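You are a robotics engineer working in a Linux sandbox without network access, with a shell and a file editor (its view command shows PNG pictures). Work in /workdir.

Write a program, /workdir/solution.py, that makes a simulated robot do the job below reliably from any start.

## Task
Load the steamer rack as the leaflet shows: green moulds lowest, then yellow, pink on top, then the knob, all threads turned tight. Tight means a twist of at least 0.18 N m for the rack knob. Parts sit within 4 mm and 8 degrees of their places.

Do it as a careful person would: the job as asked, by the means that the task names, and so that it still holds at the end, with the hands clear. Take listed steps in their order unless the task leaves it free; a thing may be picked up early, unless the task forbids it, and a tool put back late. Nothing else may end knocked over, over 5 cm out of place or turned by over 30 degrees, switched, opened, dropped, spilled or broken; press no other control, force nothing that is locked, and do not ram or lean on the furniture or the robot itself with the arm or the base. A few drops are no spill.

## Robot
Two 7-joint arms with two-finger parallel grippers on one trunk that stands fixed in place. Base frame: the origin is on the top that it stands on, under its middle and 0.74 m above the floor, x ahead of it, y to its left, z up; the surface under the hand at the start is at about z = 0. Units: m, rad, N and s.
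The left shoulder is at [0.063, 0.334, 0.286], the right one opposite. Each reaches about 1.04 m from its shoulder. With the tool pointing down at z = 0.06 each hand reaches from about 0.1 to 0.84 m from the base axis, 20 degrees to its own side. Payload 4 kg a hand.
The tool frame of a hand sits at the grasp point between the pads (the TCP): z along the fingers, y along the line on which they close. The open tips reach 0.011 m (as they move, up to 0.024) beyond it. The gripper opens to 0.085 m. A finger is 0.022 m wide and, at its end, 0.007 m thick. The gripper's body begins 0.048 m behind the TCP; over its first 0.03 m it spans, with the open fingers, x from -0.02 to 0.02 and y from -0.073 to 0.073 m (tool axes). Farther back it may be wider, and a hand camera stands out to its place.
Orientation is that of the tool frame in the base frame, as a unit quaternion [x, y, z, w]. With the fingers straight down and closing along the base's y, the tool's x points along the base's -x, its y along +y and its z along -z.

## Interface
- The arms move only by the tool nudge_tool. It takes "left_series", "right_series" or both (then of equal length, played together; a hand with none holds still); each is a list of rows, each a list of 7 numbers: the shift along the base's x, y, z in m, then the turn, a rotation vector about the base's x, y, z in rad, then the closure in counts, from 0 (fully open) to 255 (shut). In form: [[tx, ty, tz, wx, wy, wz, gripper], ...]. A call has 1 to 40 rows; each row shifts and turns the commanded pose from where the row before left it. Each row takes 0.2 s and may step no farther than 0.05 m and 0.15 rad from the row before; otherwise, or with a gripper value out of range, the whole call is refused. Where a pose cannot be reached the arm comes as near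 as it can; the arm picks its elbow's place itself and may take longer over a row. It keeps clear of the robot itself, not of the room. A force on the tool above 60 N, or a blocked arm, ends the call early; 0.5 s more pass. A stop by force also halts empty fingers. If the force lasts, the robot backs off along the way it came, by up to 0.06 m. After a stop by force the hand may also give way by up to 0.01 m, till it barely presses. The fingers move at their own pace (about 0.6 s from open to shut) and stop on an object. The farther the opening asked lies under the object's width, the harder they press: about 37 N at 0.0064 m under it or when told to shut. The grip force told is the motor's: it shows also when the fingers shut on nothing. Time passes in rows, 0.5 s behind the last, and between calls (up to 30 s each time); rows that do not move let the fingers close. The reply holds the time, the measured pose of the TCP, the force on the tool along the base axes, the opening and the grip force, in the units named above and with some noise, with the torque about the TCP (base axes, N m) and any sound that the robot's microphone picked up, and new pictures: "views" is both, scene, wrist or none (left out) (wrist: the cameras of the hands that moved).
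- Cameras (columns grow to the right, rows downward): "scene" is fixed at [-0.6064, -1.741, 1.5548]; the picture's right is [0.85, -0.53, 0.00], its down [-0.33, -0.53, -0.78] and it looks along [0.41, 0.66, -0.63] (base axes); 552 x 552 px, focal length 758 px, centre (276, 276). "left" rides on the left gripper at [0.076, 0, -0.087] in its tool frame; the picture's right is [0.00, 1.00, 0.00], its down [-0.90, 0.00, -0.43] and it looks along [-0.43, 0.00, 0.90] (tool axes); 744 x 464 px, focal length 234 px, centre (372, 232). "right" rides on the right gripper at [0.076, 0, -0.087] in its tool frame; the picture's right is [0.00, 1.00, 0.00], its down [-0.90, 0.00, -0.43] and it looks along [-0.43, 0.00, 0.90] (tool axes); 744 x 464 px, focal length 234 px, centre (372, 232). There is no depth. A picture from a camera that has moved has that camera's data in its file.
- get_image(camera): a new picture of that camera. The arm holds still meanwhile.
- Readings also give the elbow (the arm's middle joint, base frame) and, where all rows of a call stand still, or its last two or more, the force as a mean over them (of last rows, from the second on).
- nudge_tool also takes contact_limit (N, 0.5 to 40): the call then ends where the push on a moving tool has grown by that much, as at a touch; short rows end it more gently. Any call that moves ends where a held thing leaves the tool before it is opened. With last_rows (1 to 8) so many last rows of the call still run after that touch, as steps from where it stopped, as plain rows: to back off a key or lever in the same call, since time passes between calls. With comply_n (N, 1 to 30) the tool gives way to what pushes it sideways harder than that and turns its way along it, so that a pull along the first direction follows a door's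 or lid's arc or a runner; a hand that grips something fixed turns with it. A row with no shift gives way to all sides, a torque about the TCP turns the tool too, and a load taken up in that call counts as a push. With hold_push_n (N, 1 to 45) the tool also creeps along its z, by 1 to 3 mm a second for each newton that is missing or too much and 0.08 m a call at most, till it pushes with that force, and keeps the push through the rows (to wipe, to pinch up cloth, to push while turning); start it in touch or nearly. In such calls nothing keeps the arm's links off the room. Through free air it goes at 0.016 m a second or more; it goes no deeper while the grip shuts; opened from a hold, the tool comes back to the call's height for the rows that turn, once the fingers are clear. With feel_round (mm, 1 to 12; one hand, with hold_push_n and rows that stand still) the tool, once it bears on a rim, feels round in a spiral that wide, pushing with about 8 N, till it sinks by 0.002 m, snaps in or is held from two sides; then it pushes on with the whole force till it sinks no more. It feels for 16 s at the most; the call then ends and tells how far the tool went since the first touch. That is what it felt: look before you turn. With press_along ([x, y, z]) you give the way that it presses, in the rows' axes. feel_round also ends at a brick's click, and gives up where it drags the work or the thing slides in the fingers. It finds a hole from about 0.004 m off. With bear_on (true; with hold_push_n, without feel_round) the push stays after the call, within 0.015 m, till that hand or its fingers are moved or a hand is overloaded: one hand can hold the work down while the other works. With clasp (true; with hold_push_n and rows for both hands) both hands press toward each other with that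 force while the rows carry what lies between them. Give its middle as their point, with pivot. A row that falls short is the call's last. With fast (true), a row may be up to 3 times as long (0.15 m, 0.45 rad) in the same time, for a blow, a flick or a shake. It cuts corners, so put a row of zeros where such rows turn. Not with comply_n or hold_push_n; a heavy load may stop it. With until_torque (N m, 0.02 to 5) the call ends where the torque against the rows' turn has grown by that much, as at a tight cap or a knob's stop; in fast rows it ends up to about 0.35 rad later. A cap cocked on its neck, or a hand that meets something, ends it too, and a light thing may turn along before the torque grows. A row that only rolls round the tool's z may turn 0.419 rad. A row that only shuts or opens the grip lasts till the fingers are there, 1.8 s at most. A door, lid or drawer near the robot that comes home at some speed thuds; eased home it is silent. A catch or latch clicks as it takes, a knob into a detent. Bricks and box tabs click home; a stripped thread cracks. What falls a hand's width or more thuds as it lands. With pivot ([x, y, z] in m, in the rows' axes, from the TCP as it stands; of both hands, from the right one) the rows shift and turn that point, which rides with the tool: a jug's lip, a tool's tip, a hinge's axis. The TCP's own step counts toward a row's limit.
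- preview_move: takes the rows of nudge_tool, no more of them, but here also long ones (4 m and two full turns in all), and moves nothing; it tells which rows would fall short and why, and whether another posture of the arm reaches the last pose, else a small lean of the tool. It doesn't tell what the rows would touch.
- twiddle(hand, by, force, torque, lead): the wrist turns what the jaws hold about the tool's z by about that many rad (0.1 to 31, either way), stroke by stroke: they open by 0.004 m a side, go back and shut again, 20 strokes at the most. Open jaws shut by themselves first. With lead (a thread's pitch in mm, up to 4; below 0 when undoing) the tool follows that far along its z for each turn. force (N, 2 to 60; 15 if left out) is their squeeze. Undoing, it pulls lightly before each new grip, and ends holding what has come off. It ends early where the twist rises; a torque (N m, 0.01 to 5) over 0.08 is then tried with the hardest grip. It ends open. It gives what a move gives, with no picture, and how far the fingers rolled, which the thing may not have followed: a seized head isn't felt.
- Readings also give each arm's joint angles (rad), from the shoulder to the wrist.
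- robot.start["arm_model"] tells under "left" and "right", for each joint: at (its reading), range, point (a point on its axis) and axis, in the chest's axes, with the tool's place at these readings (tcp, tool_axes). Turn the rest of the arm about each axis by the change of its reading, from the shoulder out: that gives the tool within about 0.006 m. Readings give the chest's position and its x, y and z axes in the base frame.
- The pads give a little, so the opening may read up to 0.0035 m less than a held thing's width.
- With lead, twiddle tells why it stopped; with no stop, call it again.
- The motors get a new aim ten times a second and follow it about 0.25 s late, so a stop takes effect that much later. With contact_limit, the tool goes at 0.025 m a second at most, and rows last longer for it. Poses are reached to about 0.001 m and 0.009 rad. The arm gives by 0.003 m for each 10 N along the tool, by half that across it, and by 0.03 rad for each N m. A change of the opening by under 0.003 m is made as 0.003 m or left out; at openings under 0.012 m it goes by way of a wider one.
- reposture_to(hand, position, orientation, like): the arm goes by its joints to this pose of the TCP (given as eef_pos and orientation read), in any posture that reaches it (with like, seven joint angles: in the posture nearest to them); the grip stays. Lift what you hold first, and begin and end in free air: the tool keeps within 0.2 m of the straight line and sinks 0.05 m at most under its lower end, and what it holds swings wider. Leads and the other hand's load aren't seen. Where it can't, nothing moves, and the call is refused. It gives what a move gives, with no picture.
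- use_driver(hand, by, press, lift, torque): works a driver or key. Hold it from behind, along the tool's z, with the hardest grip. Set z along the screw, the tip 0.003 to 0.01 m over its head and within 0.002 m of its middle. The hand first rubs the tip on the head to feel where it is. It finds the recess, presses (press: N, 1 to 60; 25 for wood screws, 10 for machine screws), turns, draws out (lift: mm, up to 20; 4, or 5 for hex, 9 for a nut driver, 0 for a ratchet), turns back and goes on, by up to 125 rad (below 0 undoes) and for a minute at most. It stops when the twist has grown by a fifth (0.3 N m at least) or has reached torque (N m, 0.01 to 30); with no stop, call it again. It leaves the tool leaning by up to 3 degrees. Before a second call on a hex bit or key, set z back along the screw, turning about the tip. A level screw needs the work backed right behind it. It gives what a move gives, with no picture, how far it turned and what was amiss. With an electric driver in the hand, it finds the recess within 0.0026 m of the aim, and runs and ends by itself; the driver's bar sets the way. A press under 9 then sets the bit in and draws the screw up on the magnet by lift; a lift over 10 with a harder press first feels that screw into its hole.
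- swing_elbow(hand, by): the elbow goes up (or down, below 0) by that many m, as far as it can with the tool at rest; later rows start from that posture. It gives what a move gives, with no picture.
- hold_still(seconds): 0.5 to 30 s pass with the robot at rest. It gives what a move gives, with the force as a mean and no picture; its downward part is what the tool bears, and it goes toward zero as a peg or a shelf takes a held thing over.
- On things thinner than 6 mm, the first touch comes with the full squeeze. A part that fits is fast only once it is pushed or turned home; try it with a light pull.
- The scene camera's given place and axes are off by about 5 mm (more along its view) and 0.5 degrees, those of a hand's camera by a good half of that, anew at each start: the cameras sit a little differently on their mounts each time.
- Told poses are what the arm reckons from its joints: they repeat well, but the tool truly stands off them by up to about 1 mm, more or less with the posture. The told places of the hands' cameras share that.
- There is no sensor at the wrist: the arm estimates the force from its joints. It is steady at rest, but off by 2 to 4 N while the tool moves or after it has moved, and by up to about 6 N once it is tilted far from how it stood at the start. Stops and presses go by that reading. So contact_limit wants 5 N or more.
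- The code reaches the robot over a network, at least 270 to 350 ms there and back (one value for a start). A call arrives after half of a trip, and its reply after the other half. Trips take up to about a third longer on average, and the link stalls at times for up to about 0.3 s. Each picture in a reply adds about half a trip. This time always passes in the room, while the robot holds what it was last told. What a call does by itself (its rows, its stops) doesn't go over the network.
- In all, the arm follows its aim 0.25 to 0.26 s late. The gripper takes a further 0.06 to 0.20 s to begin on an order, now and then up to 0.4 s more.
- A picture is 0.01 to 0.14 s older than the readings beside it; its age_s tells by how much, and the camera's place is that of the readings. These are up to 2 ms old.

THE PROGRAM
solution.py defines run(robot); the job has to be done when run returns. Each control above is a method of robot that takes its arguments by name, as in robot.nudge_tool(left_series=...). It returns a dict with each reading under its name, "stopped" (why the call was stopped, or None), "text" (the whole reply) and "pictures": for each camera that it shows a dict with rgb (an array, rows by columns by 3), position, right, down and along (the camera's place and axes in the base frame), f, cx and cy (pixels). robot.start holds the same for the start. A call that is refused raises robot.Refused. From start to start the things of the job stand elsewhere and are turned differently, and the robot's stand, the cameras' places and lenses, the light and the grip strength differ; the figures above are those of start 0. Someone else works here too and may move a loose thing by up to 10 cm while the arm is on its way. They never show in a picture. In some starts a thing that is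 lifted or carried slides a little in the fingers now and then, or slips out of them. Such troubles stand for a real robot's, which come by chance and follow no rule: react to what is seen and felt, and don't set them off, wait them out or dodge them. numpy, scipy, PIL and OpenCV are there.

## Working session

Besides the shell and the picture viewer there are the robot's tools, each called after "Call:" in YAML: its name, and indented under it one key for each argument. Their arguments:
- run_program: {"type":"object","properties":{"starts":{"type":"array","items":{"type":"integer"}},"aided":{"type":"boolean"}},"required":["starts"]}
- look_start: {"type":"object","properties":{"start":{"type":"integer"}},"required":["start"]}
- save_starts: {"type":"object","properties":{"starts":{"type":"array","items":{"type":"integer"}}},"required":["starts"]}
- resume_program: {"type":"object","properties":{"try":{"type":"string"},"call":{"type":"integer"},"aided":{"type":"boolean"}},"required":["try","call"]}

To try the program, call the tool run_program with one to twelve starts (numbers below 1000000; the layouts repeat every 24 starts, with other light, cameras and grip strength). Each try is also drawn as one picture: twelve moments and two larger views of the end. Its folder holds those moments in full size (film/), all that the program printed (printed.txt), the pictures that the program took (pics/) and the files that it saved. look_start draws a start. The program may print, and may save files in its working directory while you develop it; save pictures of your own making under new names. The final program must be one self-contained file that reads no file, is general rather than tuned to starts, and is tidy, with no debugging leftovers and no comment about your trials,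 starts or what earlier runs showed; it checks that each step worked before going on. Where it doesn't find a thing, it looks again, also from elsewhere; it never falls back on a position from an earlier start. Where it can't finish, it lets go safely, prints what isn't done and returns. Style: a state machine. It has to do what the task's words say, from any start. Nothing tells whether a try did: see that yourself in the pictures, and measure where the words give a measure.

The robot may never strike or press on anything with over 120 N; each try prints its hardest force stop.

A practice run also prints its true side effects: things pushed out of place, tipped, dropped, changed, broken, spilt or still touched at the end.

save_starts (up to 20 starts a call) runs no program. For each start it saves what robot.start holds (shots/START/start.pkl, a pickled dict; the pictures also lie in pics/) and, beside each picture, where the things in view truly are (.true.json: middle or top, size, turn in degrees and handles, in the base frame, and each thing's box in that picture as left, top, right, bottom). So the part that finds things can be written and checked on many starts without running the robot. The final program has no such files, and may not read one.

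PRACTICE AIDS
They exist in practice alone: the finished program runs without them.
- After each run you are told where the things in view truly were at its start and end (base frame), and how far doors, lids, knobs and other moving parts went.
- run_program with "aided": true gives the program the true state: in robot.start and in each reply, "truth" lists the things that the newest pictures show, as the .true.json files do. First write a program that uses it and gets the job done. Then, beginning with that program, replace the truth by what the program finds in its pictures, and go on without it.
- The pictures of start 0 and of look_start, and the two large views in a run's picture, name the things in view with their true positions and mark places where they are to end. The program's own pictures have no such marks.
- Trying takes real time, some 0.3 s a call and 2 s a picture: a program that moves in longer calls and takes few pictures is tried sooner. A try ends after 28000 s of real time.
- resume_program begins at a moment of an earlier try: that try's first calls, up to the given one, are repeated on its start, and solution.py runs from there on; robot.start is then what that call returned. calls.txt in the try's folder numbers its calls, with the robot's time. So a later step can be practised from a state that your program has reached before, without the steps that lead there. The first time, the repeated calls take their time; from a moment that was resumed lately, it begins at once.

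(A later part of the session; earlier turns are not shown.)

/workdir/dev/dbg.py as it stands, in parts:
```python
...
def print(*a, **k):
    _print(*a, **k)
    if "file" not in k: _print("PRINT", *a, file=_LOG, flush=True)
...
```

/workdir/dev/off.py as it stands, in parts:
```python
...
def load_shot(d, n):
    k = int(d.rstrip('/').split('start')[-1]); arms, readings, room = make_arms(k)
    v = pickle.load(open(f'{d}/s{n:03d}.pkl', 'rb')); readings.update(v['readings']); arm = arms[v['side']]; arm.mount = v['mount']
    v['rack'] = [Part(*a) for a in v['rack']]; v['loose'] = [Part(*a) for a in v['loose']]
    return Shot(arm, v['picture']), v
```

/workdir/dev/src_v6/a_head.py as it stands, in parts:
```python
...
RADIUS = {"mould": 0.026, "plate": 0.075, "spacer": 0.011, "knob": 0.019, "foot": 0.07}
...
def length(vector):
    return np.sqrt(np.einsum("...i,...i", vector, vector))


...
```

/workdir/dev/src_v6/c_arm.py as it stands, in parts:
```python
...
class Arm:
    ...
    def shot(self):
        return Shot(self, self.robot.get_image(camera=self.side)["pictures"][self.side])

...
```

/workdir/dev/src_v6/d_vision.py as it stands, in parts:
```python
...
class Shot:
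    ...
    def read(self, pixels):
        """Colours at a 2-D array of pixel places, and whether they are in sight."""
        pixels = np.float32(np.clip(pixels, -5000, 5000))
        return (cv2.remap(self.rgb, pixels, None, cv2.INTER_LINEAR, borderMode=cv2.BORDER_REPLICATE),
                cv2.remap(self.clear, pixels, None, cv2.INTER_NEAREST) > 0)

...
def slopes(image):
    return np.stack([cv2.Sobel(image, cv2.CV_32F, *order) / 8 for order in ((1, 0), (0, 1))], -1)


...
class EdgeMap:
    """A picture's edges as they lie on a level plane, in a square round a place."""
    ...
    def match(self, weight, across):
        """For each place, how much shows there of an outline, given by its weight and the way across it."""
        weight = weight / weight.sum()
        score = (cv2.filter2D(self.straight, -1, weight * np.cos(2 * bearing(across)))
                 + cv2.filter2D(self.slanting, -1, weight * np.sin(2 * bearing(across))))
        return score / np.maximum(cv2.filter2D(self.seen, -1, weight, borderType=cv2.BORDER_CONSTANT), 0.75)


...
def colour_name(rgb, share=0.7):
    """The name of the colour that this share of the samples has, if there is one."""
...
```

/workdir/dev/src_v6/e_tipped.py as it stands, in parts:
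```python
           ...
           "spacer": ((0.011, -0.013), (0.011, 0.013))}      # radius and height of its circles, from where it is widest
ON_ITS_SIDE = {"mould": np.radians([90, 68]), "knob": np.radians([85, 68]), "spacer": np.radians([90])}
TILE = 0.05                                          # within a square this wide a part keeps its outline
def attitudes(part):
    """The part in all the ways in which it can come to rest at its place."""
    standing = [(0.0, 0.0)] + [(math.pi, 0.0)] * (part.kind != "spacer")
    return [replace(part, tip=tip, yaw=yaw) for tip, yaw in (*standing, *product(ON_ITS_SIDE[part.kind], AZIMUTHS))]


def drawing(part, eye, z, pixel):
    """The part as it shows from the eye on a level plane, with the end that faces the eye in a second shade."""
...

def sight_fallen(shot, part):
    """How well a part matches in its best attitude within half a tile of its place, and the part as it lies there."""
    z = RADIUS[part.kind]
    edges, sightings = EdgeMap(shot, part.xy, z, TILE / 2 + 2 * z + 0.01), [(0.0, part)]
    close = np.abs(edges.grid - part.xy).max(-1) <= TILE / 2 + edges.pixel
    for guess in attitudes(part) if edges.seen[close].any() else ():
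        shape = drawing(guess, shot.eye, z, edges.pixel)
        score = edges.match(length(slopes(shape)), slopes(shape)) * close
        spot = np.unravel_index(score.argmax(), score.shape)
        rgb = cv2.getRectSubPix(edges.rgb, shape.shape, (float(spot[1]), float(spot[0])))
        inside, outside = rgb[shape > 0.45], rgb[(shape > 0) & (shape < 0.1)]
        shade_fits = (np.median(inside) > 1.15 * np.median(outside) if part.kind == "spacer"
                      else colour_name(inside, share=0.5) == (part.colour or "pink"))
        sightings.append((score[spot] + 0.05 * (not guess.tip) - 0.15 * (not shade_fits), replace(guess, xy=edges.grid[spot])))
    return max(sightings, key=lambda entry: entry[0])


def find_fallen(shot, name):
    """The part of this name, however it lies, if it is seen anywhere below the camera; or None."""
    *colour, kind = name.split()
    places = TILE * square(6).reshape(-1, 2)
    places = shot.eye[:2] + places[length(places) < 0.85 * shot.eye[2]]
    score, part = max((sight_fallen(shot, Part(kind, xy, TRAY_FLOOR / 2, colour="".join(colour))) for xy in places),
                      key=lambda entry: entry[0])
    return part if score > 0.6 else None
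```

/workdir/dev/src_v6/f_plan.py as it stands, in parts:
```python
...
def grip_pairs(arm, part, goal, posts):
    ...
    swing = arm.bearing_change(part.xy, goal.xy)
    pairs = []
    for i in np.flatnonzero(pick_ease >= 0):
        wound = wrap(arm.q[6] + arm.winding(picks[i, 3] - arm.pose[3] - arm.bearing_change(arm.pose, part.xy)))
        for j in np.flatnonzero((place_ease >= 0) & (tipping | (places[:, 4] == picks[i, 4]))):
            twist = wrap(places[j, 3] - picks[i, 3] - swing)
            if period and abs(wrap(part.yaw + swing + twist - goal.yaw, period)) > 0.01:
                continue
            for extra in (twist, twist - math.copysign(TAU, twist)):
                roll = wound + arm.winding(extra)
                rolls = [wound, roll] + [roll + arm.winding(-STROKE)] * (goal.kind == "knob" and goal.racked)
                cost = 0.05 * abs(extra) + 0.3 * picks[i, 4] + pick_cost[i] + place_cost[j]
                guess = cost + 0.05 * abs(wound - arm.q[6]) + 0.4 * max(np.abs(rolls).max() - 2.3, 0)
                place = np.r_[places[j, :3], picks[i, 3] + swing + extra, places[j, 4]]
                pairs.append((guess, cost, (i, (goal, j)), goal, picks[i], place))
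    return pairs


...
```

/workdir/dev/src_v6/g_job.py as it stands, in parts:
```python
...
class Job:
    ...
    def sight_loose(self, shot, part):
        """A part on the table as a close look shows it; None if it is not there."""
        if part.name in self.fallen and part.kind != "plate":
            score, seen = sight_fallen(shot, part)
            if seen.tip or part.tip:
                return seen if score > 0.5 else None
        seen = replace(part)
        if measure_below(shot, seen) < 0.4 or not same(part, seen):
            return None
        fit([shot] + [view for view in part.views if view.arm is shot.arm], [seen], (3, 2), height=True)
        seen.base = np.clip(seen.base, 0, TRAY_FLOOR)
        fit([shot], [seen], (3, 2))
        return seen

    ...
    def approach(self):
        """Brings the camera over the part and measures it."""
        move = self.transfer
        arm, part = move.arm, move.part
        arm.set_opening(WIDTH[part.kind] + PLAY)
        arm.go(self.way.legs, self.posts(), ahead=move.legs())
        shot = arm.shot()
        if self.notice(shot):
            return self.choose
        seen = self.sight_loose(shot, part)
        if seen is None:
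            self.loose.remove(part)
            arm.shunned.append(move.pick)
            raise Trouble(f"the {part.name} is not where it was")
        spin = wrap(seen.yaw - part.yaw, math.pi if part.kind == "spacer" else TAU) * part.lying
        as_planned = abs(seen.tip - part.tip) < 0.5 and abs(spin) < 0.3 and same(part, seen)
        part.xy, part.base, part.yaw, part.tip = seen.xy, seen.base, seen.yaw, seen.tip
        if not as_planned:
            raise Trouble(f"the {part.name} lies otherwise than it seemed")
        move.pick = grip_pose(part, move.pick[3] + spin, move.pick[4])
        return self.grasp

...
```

```bash
cd /workdir; python3 - <<'E'
p='src/e_tipped.py'; s=open(p).read()
s=s.replace('np.radians([90, 68]), "knob": np.radians([85, 68])','np.radians([90, 62]), "knob": np.radians([90, 70])')
old=s[s.index("def sight_fallen"):s.index("def find_fallen")]
new='''def attitude_matches(shot, part):
    """How well a part matches in each attitude within half a tile of its place, and the part as it would lie there."""
    z = RADIUS[part.kind]
    edges, scores, guesses = EdgeMap(shot, part.xy, z, TILE / 2 + 2 * z + 0.01), [], attitudes(part)
    close = np.abs(edges.grid - part.xy).max(-1) <= TILE / 2 + edges.pixel
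    if not edges.seen[close].any():
        return np.zeros(len(guesses)), guesses
    for guess in guesses:
        shape = drawing(guess, shot.eye, z, edges.pixel)
        score = edges.match(length(slopes(shape)), slopes(shape)) * close
        spot = np.unravel_index(score.argmax(), score.shape)
        rgb = cv2.getRectSubPix(edges.rgb, shape.shape, (float(spot[1]), float(spot[0])))
        inside, outside = rgb[shape > 0.45], rgb[(shape > 0) & (shape < 0.1)]
        shade_fits = (np.median(inside) > 1.15 * np.median(outside) if part.kind == "spacer"
                      else colour_name(inside, share=0.5) == (part.colour or "pink"))
        scores.append(score[spot] + 0.05 * (not guess.tip) - 0.15 * (not shade_fits))
        guess.xy = edges.grid[spot]
    return np.array(scores), guesses


def sight_fallen(shot, part):
    """The match of a part that may lie anyhow, and the part as it lies.

    Seen along its axis, a lying part looks like a standing one, so earlier views have a say too."""
    scores, guesses = attitude_matches(shot, part)
    earlier = (attitude_matches(view, part)[0] for view in part.views[-3:])
    best = np.argmax(scores + sum(others for others in earlier if others.max() > 0.6))
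    return scores[best], replace(guesses[best], views=[*part.views, shot])


'''
s=s.replace(old,new); open(p,'w').write(s)
p='src/g_job.py'; s=open(p).read()
s=s.replace("        part.xy, part.base, part.yaw, part.tip = seen.xy, seen.base, seen.yaw, seen.tip\n","        vars(part).update(vars(seen))\n")
s=s.replace('''            score, seen = sight_fallen(shot, part)
            if seen.tip or part.tip:
                return seen if score > 0.5 else None
        seen = replace(part)
''','''            score, seen = sight_fallen(shot, part)
            if seen.tip or part.tip:
                return seen if score > 0.5 else None
        seen = replace(part)
''')
open(p,'w').write(s)
p='src/f_plan.py'; s=open(p).read()
s=s.replace('''            for extra in (twist, twist''','''            askew = abs(abs(part.tip - goal.tip) - places[j, 4] + picks[i, 4])
            for extra in (twist, twist''')
s=s.replace("cost = 0.05 * abs(extra) + 0.3 * picks[i, 4] + pick_cost[i]","cost = 0.05 * abs(extra) + 0.3 * picks[i, 4] + askew + pick_cost[i]")
open(p,'w').write(s)
E
cat > dev/t_70.py <<'E'
exec(open('/workdir/dev/off.py').read())
d='runs/037_start70'
def show(n,sc,p): print(n,round(float(sc),2),p.xy,round(math.degrees(p.tip)),round(math.degrees(p.yaw)),len(p.views))
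for n in (50,51,52,55,56,57):
    t=time.process_time(); p=find_fallen(load_shot(d,n)[0],'pink mould'); print(n,p and (p.xy,math.degrees(p.tip),math.degrees(p.yaw)),time.process_time()-t)
for first,rest in ((52,(53,54,59)),(57,(58,59,60,63)),(53,(54,58))):
    p=find_fallen(load_shot(d,first)[0],'pink mould'); show(first,0,p)
    for n in rest:
        sc,p=sight_fallen(load_shot(d,n)[0],p); show(n,sc,p)
E
OMP_NUM_THREADS=1 python3 dev/t_70.py
```

```text
50 (array([0.32 , 0.014]), 62.0, -45.0) 28.884967464000002
51 None 23.331728559000002
52 (array([0.384, 0.028]), 62.0, -90.0) 30.579644859000005
55 (array([ 0.266, -0.092]), 62.0, 165.0) 27.10295087300001
56 (array([ 0.266, -0.09 ]), 62.0, 165.0) 29.79298764500001
57 (array([ 0.266, -0.092]), 62.0, 165.0) 32.371297242000026
52 0.0 [0.384 0.028] 62 -90 1
53 0.17 [0.389 0.02 ] 0 0 2
54 0.13 [ 0.367 -0.005] 62 15 3
59 0.15 [ 0.37  -0.011] 62 15 4
57 0.0 [ 0.266 -0.092] 62 165 1
58 0.73 [ 0.266 -0.092] 62 165 2
59 0.65 [ 0.265 -0.091] 62 165 3
60 0.72 [ 0.266 -0.092] 62 165 4
63 0.59 [ 0.267 -0.091] 62 165 5
53 0.0 [ 0.267 -0.093] 0 0 1
54 0.61 [ 0.266 -0.092] 62 165 2
58 0.73 [ 0.266 -0.092] 62 165 3
```

```bash
cd /workdir; grep -B22 -A3 "^!!  seat" runs/037_start72/log.txt | cut -c1-260; for s in 76 79; do grep -B9 -A12 "^!!  align" runs/037_start$s/log.txt | cut -c1-260; done
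```

```text
  #120 t313.6 l 4 {} pos [0.3697 0.3464 0.1105] F [-1.7, 0.3, -2.2] M [0.19, -0.34, -0.24] open 0.0217 grip 25.6 q [-1.97 -0.84 -2.05  2.13 -0.12  0.7  -1.68] stop None 
  #121 t318.9 l 22 {} pos [ 0.3339 -0.0386  0.2275] F [0.1, 0.5, -0.6] M [-0.05, -0.28, -0.09] open 0.0217 grip 25.9 q [-1.17 -0.39 -2.17  2.07  0.41  0.41 -1.18] stop None 
  #122 t321.1 l other {'by': -0.023252947407406684} pos [ 0.3341 -0.0385  0.2276] F [-0.3, 0.4, -0.7] M [-0.03, -0.3, 0.04] open 0.0217 grip 26.2 q [-1.03 -0.49 -1.93  2.07 -0.01  0.38 -0.78] stop None 
  #123 t323.4 l 7 {} pos [ 0.2407 -0.1375  0.2286] F [-0.7, 0.4, -0.2] M [-0.09, -0.23, 0.2] open 0.0213 grip 25.7 q [-1.07 -0.38 -2.23  2.06  0.02  0.24 -0.52] stop None 
== align (rack 4)
  #124 shot s020 left
    truth near rack: [('gremo', [0.291, -0.125, 0.036], -60.0, 0), ('gremo', [0.242, -0.188, 0.036], -180.0, 0), ('racsp', [0.248, -0.144, 0.201], 64.0, 1), ('stepl', [0.248, -0.143, 0.044], 53.0, 0)]
  fit spacer n1 -> [ 0.2465 -0.1442] base 0.1880 yaw -135.0 d [-0.8  0.1  0. ] match [0.86]
  fit spacer n1 -> [ 0.2465 -0.1442] base 0.1880 yaw -135.0 d [-3.3  0.1  0. ] match [0.81]
  fit spacer n1 -> [ 0.2465 -0.1442] base 0.1880 yaw -135.0 d [-2.1 -2.1  0. ] match [0.84]
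  fit spacer n1 -> [ 0.2465 -0.1442] base 0.1880 yaw -135.0 d [ 0.4 -2.1  0. ] match [0.84]
  fit spacer n1 -> [ 0.2465 -0.1442] base 0.1880 yaw -135.0 d [1.7 0.1 0. ] match [0.86]
  fit spacer n1 -> [ 0.2465 -0.1442] base 0.1880 yaw -135.0 d [0.4 2.2 0. ] match [0.83]
  fit spacer n1 -> [ 0.2465 -0.1442] base 0.1880 yaw -135.0 d [-2.1  2.2  0. ] match [0.84]
  fit plate n1 -> [ 0.2469 -0.1435] base 0.0340 yaw 22.9 d [-0.3 -0.   0. ] match [0.76]
  fit plate n1 -> [ 0.247  -0.1432] base 0.0340 yaw 22.8 d [0.1 0.3 0. ] match [0.84]
  disc plate (array([-0.2,  0.2]), -0.1)
  rod [ 0.2467 -0.1432] [-0.2  0.2]
  #125 t325.3 l 1 {} pos [ 0.2408 -0.1356  0.2281] F [-0.6, 0.0, -0.2] M [0.08, -0.24, 0.14] open 0.0213 grip 25.5 q [-1.07 -0.38 -2.23  2.06  0.02  0.24 -0.52] stop None 
== seat (rack 4)
  #126 t326.9 l 1 {'contact_limit': 8} pos [ 0.2411 -0.1368  0.2081] F [0.1, 0.7, 0.1] M [0.07, -0.11, 0.02] open 0.0213 grip 25.6 q [-1.12 -0.42 -2.28  2.09 -0.01  0.18 -0.51] stop None 
  #127 t328.6 l 6 {'contact_limit': 8} pos [ 0.241  -0.1375  0.1998] F [-0.4, 0.3, 0.4] M [-0.12, -0.23, 0.11] open 0.0206 grip 26.0 q [-1.13 -0.43 -2.3   2.1  -0.02  0.15 -0.5 ] stop stopped in row 2 (left hand): the force on the tool changed by as much as wa
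!!  seat Trouble("the spacer did not go down to its place: stopped in row 2 (left hand): the force on the tool changed by as much as was asked; the commanded pose now lies on the row's line, as far along as the tool got")
PRINT seat: the spacer did not go down to its place: stopped in row 2 (left hand): the force on the tool changed by as much as was asked; the commanded pose now lies on the row's line, as far along as the tool got
== recover (rack 4)
== put_back (rack 4)
  #41 t121.6 l other {'by': 0.045617349736906454} pos [0.2574 0.0484 0.1023] F [-0.6, -0.5, 2.0] M [0.12, -0.35, -0.2] open 0.0229 grip 33.7 q [ 1.33  0.9   0.6   1.54 -0.29  1.5  -2.74] stop None 
  #42 t127.5 l 25 {} pos [ 0.2934 -0.1409  0.2189] F [-0.5, -0.1, -0.2] M [-0.13, 0.07, 0.15] open 0.0229 grip 33.8 q [ 1.69  0.55  0.32  1.66  0.62  0.95 -1.79] stop None 
== align (rack 0)
  #43 shot s008 left
    truth near rack: [('stefo', [0.3, -0.139, 0.081], -94.0, 0), ('stepl', [0.302, -0.141, 0.197], 145.0, 1)]
  fit plate n1 -> [ 0.3039 -0.141 ] base 0.1869 yaw -120.5 d [2.4 0.9 0.2] match [0.83]
  fit plate n1 -> [ 0.3038 -0.1414] base 0.1873 yaw -125.0 d [-0.1 -0.4  0.4] match [0.87]
  fit foot n1 -> [ 0.3007 -0.1403] base 0.0000 yaw -0.0 d [0. 0. 0.] match [0.]
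  disc foot None
!!  align Trouble('the rack is not where it was')
PRINT align: the rack is not where it was
== recover (rack 0)
== put_back (rack 0)
  #44 t134.1 l 25 {} pos [0.2574 0.0484 0.1022] F [0.4, -1.9, -0.8] M [0.57, 0.04, 0.0] open 0.0229 grip 33.7 q [ 1.33  0.9   0.6   1.54 -0.28  1.5  -2.74] stop None 
  #45 t135.2 l 1 {} pos [0.2579 0.0471 0.1016] F [0.8, -1.6, 0.2] M [0.43, 0.05, 0.05] open 0.0229 grip 34.1 q [ 1.33  0.9   0.6   1.53 -0.29  1.5  -2.74] stop None 
  #46 t138.7 l 4 {'contact_limit': 8} pos [0.2589 0.0468 0.0361] F [0.1, 0.3, 3.6] M [0.34, -0.03, 0.1] open 0.0229 grip 33.4 q [ 1.31  1.02  0.56  1.54 -0.34  1.38 -2.73] stop None 
  #47 t140.6 l 1 {} pos [0.2589 0.0468 0.036 ] F [1.0, 0.4, 0.9] M [0.22, 0.09, 0.11] open 0.0392 grip 0.0 q [ 1.31  1.02  0.56  1.54 -0.34  1.38 -2.73] stop None 
  #48 t144.1 l 4 {'contact_limit': 15} pos [0.259  0.0466 0.1007] F [-0.4, 1.4, 1.4] M [0.02, -0.2, 0.15] open 0.0392 grip 0.1 q [ 1.33  0.9   0.6   1.53 -0.29  1.5  -2.74] stop None 
== search (rack 0)
  #49 shot s009 left
    truth near rack: [('stefo', [0.3, -0.139, 0.081], -94.0, 0)]
  fit foot n1 -> [ 0.2836 -0.1019] base 0.0000 yaw -0.0 d [ 0.7 -0.7  0. ] match [0.33]
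  #150 t375.0 r 3 {} pos [ 0.3585 -0.1583  0.1151] F [-1.2, 1.0, -0.5] M [-0.15, -0.05, 0.29] open 0.0517 grip 17.8 q [ 0.96  0.48  0.47  2.02 -0.12  0.82 -2.28] stop None 
  #151 t377.4 r 8 {} pos [ 0.3813 -0.0371  0.1711] F [-0.5, 0.1, -0.9] M [0.12, -0.15, 0.33] open 0.0517 grip 17.3 q [ 1.08  0.54  0.4   1.64 -0.08  1.12 -2.26] stop None 
== align (rack 7)
  #152 shot s031 right
    truth near rack: [('yelmo', [0.381, 0.039, 0.08], -48.0, 4), ('yelmo', [0.381, -0.04, 0.143], -76.0, 1), ('racsp', [0.403, 0.001, 0.067], -127.0, 0), ('stepl', [0.404, 0.001, 0.091], -91.0, 4)]
  fit yellow mould n1 -> [ 0.3805 -0.0395] base 0.1255 yaw 15.0 d [-0.6 -0.1  0. ] match [0.37]
  fit plate n1 -> [ 0.4042 -0.0013] base 0.0800 yaw 6.8 d [ 0.1 -1.4  0. ] match [0.39]
  fit plate n1 -> [ 0.4041 -0.0001] base 0.0800 yaw 1.6 d [-0.1  1.1  0. ] match [0.33]
  disc plate None
!!  align Trouble('the rack is not where it was')
PRINT align: the rack is not where it was
== recover (rack 7)
== put_back (rack 7)
  #153 t380.6 r 8 {} pos [ 0.3584 -0.1594  0.1149] F [-0.8, 1.0, 0.2] M [0.07, -0.14, 0.27] open 0.0517 grip 17.3 q [ 0.96  0.48  0.47  2.01 -0.12  0.82 -2.27] stop None 
  #154 t381.6 r 1 {} pos [ 0.3592 -0.1579  0.1154] F [-1.1, 1.1, 0.4] M [0.11, -0.12, 0.16] open 0.0517 grip 17.7 q [ 0.96  0.48  0.47  2.01 -0.12  0.83 -2.27] stop None 
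  #155 t385.2 r 4 {'contact_limit': 8} pos [ 0.3585 -0.1595  0.0494] F [-0.6, 0.7, 3.3] M [0.05, -0.16, 0.1] open 0.0517 grip 18.1 q [ 0.91  0.62  0.41  2.07 -0.2   0.63 -2.22] stop None 
  #156 t387.0 r 1 {} pos [ 0.3586 -0.1596  0.0494] F [-0.1, 0.7, -0.7] M [0.09, -0.13, 0.1] open 0.0685 grip 0.1 q [ 0.91  0.62  0.41  2.07 -0.2   0.63 -2.22] stop None 
  #157 t389.9 r 3 {'contact_limit': 15} pos [ 0.3584 -0.1597  0.0998] F [-0.5, 0.5, -2.6] M [0.02, -0.11, 0.17] open 0.0685 grip 0.0 q [ 0.96  0.51  0.47  2.03 -0.14  0.78 -2.25] stop None 
== search (rack 7)
  #158 shot s032 right
    truth near rack: [('stepl', [0.404, 0.001, 0.044], -90.0, 0), ('yelmo', [0.381, 0.039, 0.08], -48.0, 4), ('racsp', [0.403, 0.001, 0.067], -127.0, 0), ('stepl', [0.404, 0.001, 0.091], -91.0, 4)]
  fit plate n1 -> [ 0.3576 -0.0858] base 0.0800 yaw -0.3 d [ 0.2 -1.1  0. ] match [0.21]
```

```bash
cd /workdir; for s in 73 92 95; do echo == $s; grep -B7 -A9 "^!!" runs/037_start$s/log.txt | grep -v "truth near"| cut -c1-200; done; grep -B8 -A8 "^!!  approach" runs/037_start89/log.txt | cut -c1-200
```

```text
== 73
  fit knob n1 -> [ 0.3704 -0.2226] base -0.0014 yaw 0.0 d [-0.6  1.2 -3.4] match [0.9]
  fit knob n4 -> [ 0.3704 -0.2226] base -0.0010 yaw 0.0 d [ 0.  -0.   0.3] match [0.84]
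  fit knob n1 -> [ 0.3704 -0.2226] base 0.0000 yaw 0.0 d [-0. -0.  0.] match [0.81]
== grasp (rack 14)
  #295 t713.6 l 6 {} pos [ 0.3717 -0.2226  0.0744] F [0.3, 0.0, 0.1] M [-0.03, -0.2, -0.09] open 0.0535 grip 0.1 q [ 1.12  0.98  0.15  1.03 -0.13  1.13 -2.02] stop None 
  #296 t715.5 l 2 {'contact_limit': 8} pos [ 0.3712 -0.2227  0.0487] F [-0.5, 0.0, 0.1] M [0.0, -0.25, 0.05] open 0.0535 grip 0.0 q [ 1.12  1.02  0.14  1.05 -0.14  1.08 -2.02] stop None 
  #297 t716.9 l 1 {} pos [ 0.3713 -0.2228  0.0491] F [-0.7, 0.1, 0.2] M [-0.01, -0.27, 0.05] open 0.0257 grip 0.1 q [ 1.12  1.02  0.14  1.05 -0.14  1.08 -2.02] stop None 
!!  grasp Trouble('the knob is not in the fingers')
PRINT grasp: the knob is not in the fingers
== recover (rack 14)
  #298 t718.2 l 1 {} pos [ 0.3713 -0.2228  0.049 ] F [-0.5, 0.1, 0.2] M [-0.01, -0.25, 0.05] open 0.0535 grip 0.1 q [ 1.12  1.02  0.14  1.05 -0.14  1.08 -2.02] stop None 
  #299 t721.1 l 3 {'contact_limit': 15} pos [ 0.3711 -0.2224  0.1012] F [-1.0, 0.1, -1.2] M [-0.07, -0.41, -0.3] open 0.0535 grip 0.1 q [ 1.12  0.95  0.15  1.01 -0.13  1.19 -2.03] stop None 
== search (rack 14)
  #300 shot s051 left
    TRUTH NEW PLACE rack knob [0.307, -0.269, 0.02] 149.0 0
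  FALLEN knob (array([ 0.3073, -0.2682]), 0, 0)
== 92
  fit green mould n1 -> [ 0.2111 -0.1545] base 0.0015 yaw -0.0 d [-0.4  0.4 -2.5] match [0.88]
  fit green mould n4 -> [ 0.2114 -0.1546] base 0.0037 yaw -0.0 d [ 0.3 -0.1  2.2] match [0.82]
  fit green mould n1 -> [ 0.2112 -0.1545] base 0.0037 yaw -0.0 d [-0.2  0.1  0. ] match [0.85]
== grasp (rack 1)
  #46 t135.9 r 4 {} pos [ 0.2151 -0.1536  0.0751] F [-0.8, 0.2, -0.2] M [-0.01, -0.18, 0.06] open 0.068 grip 0.0 q [-0.12  0.96 -1.25  2.2   0.77  1.02  1.77] stop None 
  #47 t137.8 r 2 {'contact_limit': 8} pos [ 0.2148 -0.1536  0.0572] F [-0.7, 0.2, 3.2] M [-0.21, -0.22, -0.05] open 0.0684 grip 0.3 q [-0.09  0.98 -1.2   2.21  0.82  0.98  1.74] stop stopped in row 2 
!!  grasp Trouble('the fingers met something on their way down to the green mould')
PRINT grasp: the fingers met something on their way down to the green mould
== recover (rack 1)
  #48 t138.9 r 1 {} pos [ 0.2149 -0.1536  0.0573] F [-0.9, 0.4, 2.9] M [-0.15, -0.2, -0.06] open 0.0684 grip 0.2 q [-0.09  0.98 -1.2   2.21  0.82  0.98  1.74] stop None 
  #49 t141.5 r 3 {'contact_limit': 15} pos [ 0.2155 -0.1535  0.0997] F [-1.7, 0.2, 0.6] M [-0.18, -0.26, -0.14] open 0.0684 grip 0.1 q [-0.16  0.92 -1.31  2.18  0.7   1.07  1.81] stop None 
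== search (rack 1)
  #50 shot s011 right
    TRUTH NEW PLACE green cake mould [0.238, -0.168, 0.021] 152.0 0
  fit green mould n1 -> [ 0.2387 -0.1678] base 0.0040 yaw -0.0 d [-0.2  0.3  0. ] match [0.78]
== 95
== approach (rack 9)
  #176 t426.1 l 1 {} pos [0.2794 0.4994 0.2164] F [1.8, -1.7, 1.4] M [0.32, 0.39, 0.13] open 0.0391 grip 0.1 q [ 0.6   0.59  1.87  2.16 -0.6   1.25 -2.37] stop None 
  #177 t427.8 l other {'by': 0.03788701518030535} pos [0.2794 0.4992 0.2165] F [1.3, -3.2, 1.5] M [0.65, 0.21, 0.15] open 0.0391 grip 0.1 q [ 0.68  0.42  1.77  2.16 -0.46  1.12 -2.58] stop None 
  #178 t433.5 l 23 {} pos [0.3302 0.4894 0.0929] F [1.6, -1.0, 2.0] M [-0.14, 0.11, 0.28] open 0.0391 grip 0.0 q [ 0.67  0.83  0.97  2.15 -0.05  0.69 -1.85] stop None 
  #179 shot s034 left
  fit spacer n1 -> [0.3304 0.4994] base -0.0670 yaw 0.0 d [  4.5   1.9 -69. ] match [0.28]
!!  approach Trouble('the spacer is not where it was')
PRINT approach: the spacer is not where it was
== recover (rack 9)
  #180 t435.6 l 1 {} pos [0.3301 0.4893 0.093 ] F [1.6, -1.0, 2.0] M [-0.11, 0.1, 0.29] open 0.0391 grip 0.0 q [ 0.66  0.83  0.97  2.15 -0.05  0.69 -1.85] stop None 
  #181 t436.8 l 1 {'contact_limit': 15} pos [0.3298 0.4891 0.1   ] F [2.6, -1.4, 1.2] M [0.02, 0.28, -0.05] open 0.0395 grip 0.1 q [ 0.68  0.81  0.99  2.15 -0.04  0.7  -1.84] stop None 
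== search (rack 9)
  #182 shot s035 left
  fit spacer n1 -> [0.3265 0.4977] base 0.0020 yaw -0.0 d [-0. -0.  0.] match [0.77]
  NOTICED [('foot', [0.425, -0.026]), ('pink mould', [0.436, -0.163]), ('plate', [0.298, 0.361]), ('pink mould', [0.089, -0.217]), ('knob', [0.452, 0.158]), ('pink mould', [0.357, -0.318]), ('spacer',
  parts [('foot', [0.2562, -0.001]), ('plate', [0.3497, 0.2841]), ('plate', [0.2086, 0.2022]), ('yellow mould', [0.2708, -0.1594]), ('pink mould', [0.37, -0.1529]), ('green mould', [0.1896, -0.1372]),
== search (rack 0)
== choose (rack 0)
  plan left plate [0.2086 0.2022] -> [ 0.2562 -0.001 ] az -120->-100 tilt 38 cost 2.72 legs 2 cpu 3.6
== approach (rack 0)
  #34 t110.1 l 1 {} pos [0.2623 0.2497 0.2669] F [1.2, -0.2, 0.5] M [0.15, 0.1, 0.1] open 0.0397 grip 0.1 q [-1.78  0.32 -2.41  2.19  0.3   1.13 -0.77] stop None 
  #35 t111.9 l other {'by': -0.020050157416257926} pos [0.2625 0.2497 0.2668] F [1.1, 0.5, -0.8] M [-0.04, 0.12, 0.13] open 0.0397 grip 0.0 q [-1.41  0.44 -2.24  2.18  0.45  1.21 -1.02] stop None 
  #36 t116.0 l 16 {} pos [0.2047 0.1959 0.0866] F [-1.8, 1.6, -0.7] M [-0.1, -0.31, -0.05] open 0.0397 grip 0.1 q [-1.37 -0.66 -2.54  2.31  0.24  0.72 -2.46] stop None 
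!!  approach Trouble('the left arm has no room to go on')
PRINT approach: the left arm has no room to go on
== recover (rack 0)
  #37 t117.1 l 1 {} pos [0.2047 0.1962 0.0867] F [-1.8, 1.7, -0.6] M [-0.1, -0.3, -0.06] open 0.0397 grip 0.1 q [-1.37 -0.65 -2.54  2.32  0.24  0.72 -2.46] stop None 
  #38 t118.5 l 1 {'contact_limit': 15} pos [0.2048 0.1965 0.1005] F [0.5, 1.8, -1.0] M [-0.22, -0.08, 0.06] open 0.0397 grip 0.1 q [-1.35 -0.61 -2.52  2.31  0.25  0.76 -2.44] stop None 
== search (rack 0)
== choose (rack 0)
  plan left plate [0.2086 0.2022] -> [ 0.2562 -0.001 ] az -90->-130 tilt 38 cost 2.19 legs 2 cpu 3.9
== approach (rack 0)
```

```bash
cd /workdir; ls; wc -l src/*.py; ls dev; ls runs | tail -15
```

```text
dev
log.txt
pics
runs
shots
solution.py
src
start0
summ.py
summ2.py
  137 src/a_head.py
  217 src/b_kin.py
  455 src/c_arm.py
  167 src/d_vision.py
  168 src/e_fit.py
   69 src/e_tipped.py
  206 src/f_plan.py
  559 src/g_job.py
 1978 total
ba1.py
base.py
bent.txt
dbg.py
e1.py
e10.py
e11.py
e12.py
e13.py
e14.py
e15.py
e2.py
e3.py
e4.py
e5.py
e6.py
e7.py
e8.py
e9.py
fail.py
kin0.py
layouts.py
mont.py
off.py
par.sh
show.py
sim.py
src_v1
src_v2
src_v3
src_v4
src_v5
src_v6
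t_30.py
t_6.py
t_70.py
t_78.py
t_ba.py
t_col.py
t_det.py
t_disc.py
t_fall.py
t_fall2.py
t_fall3.py
t_held.py
t_hue.py
t_knob.py
t_knob2.py
t_knob3.py
t_knob4.py
t_knob5.py
t_mask.py
t_plan.py
t_probe.py
t_prof.py
t_rim.py
t_rod.py
t_rod2.py
t_state.py
t_survey.py
t_tip.py
t_tip2.py
t_tip3.py
t_x.py
t_yaw.py
vis.py
why.py
036_start30
036_start54
036_start78
037_start70
037_start72
037_start73
037_start74
037_start76
037_start79
037_start82
037_start84
037_start86
037_start89
037_start92
037_start95
```

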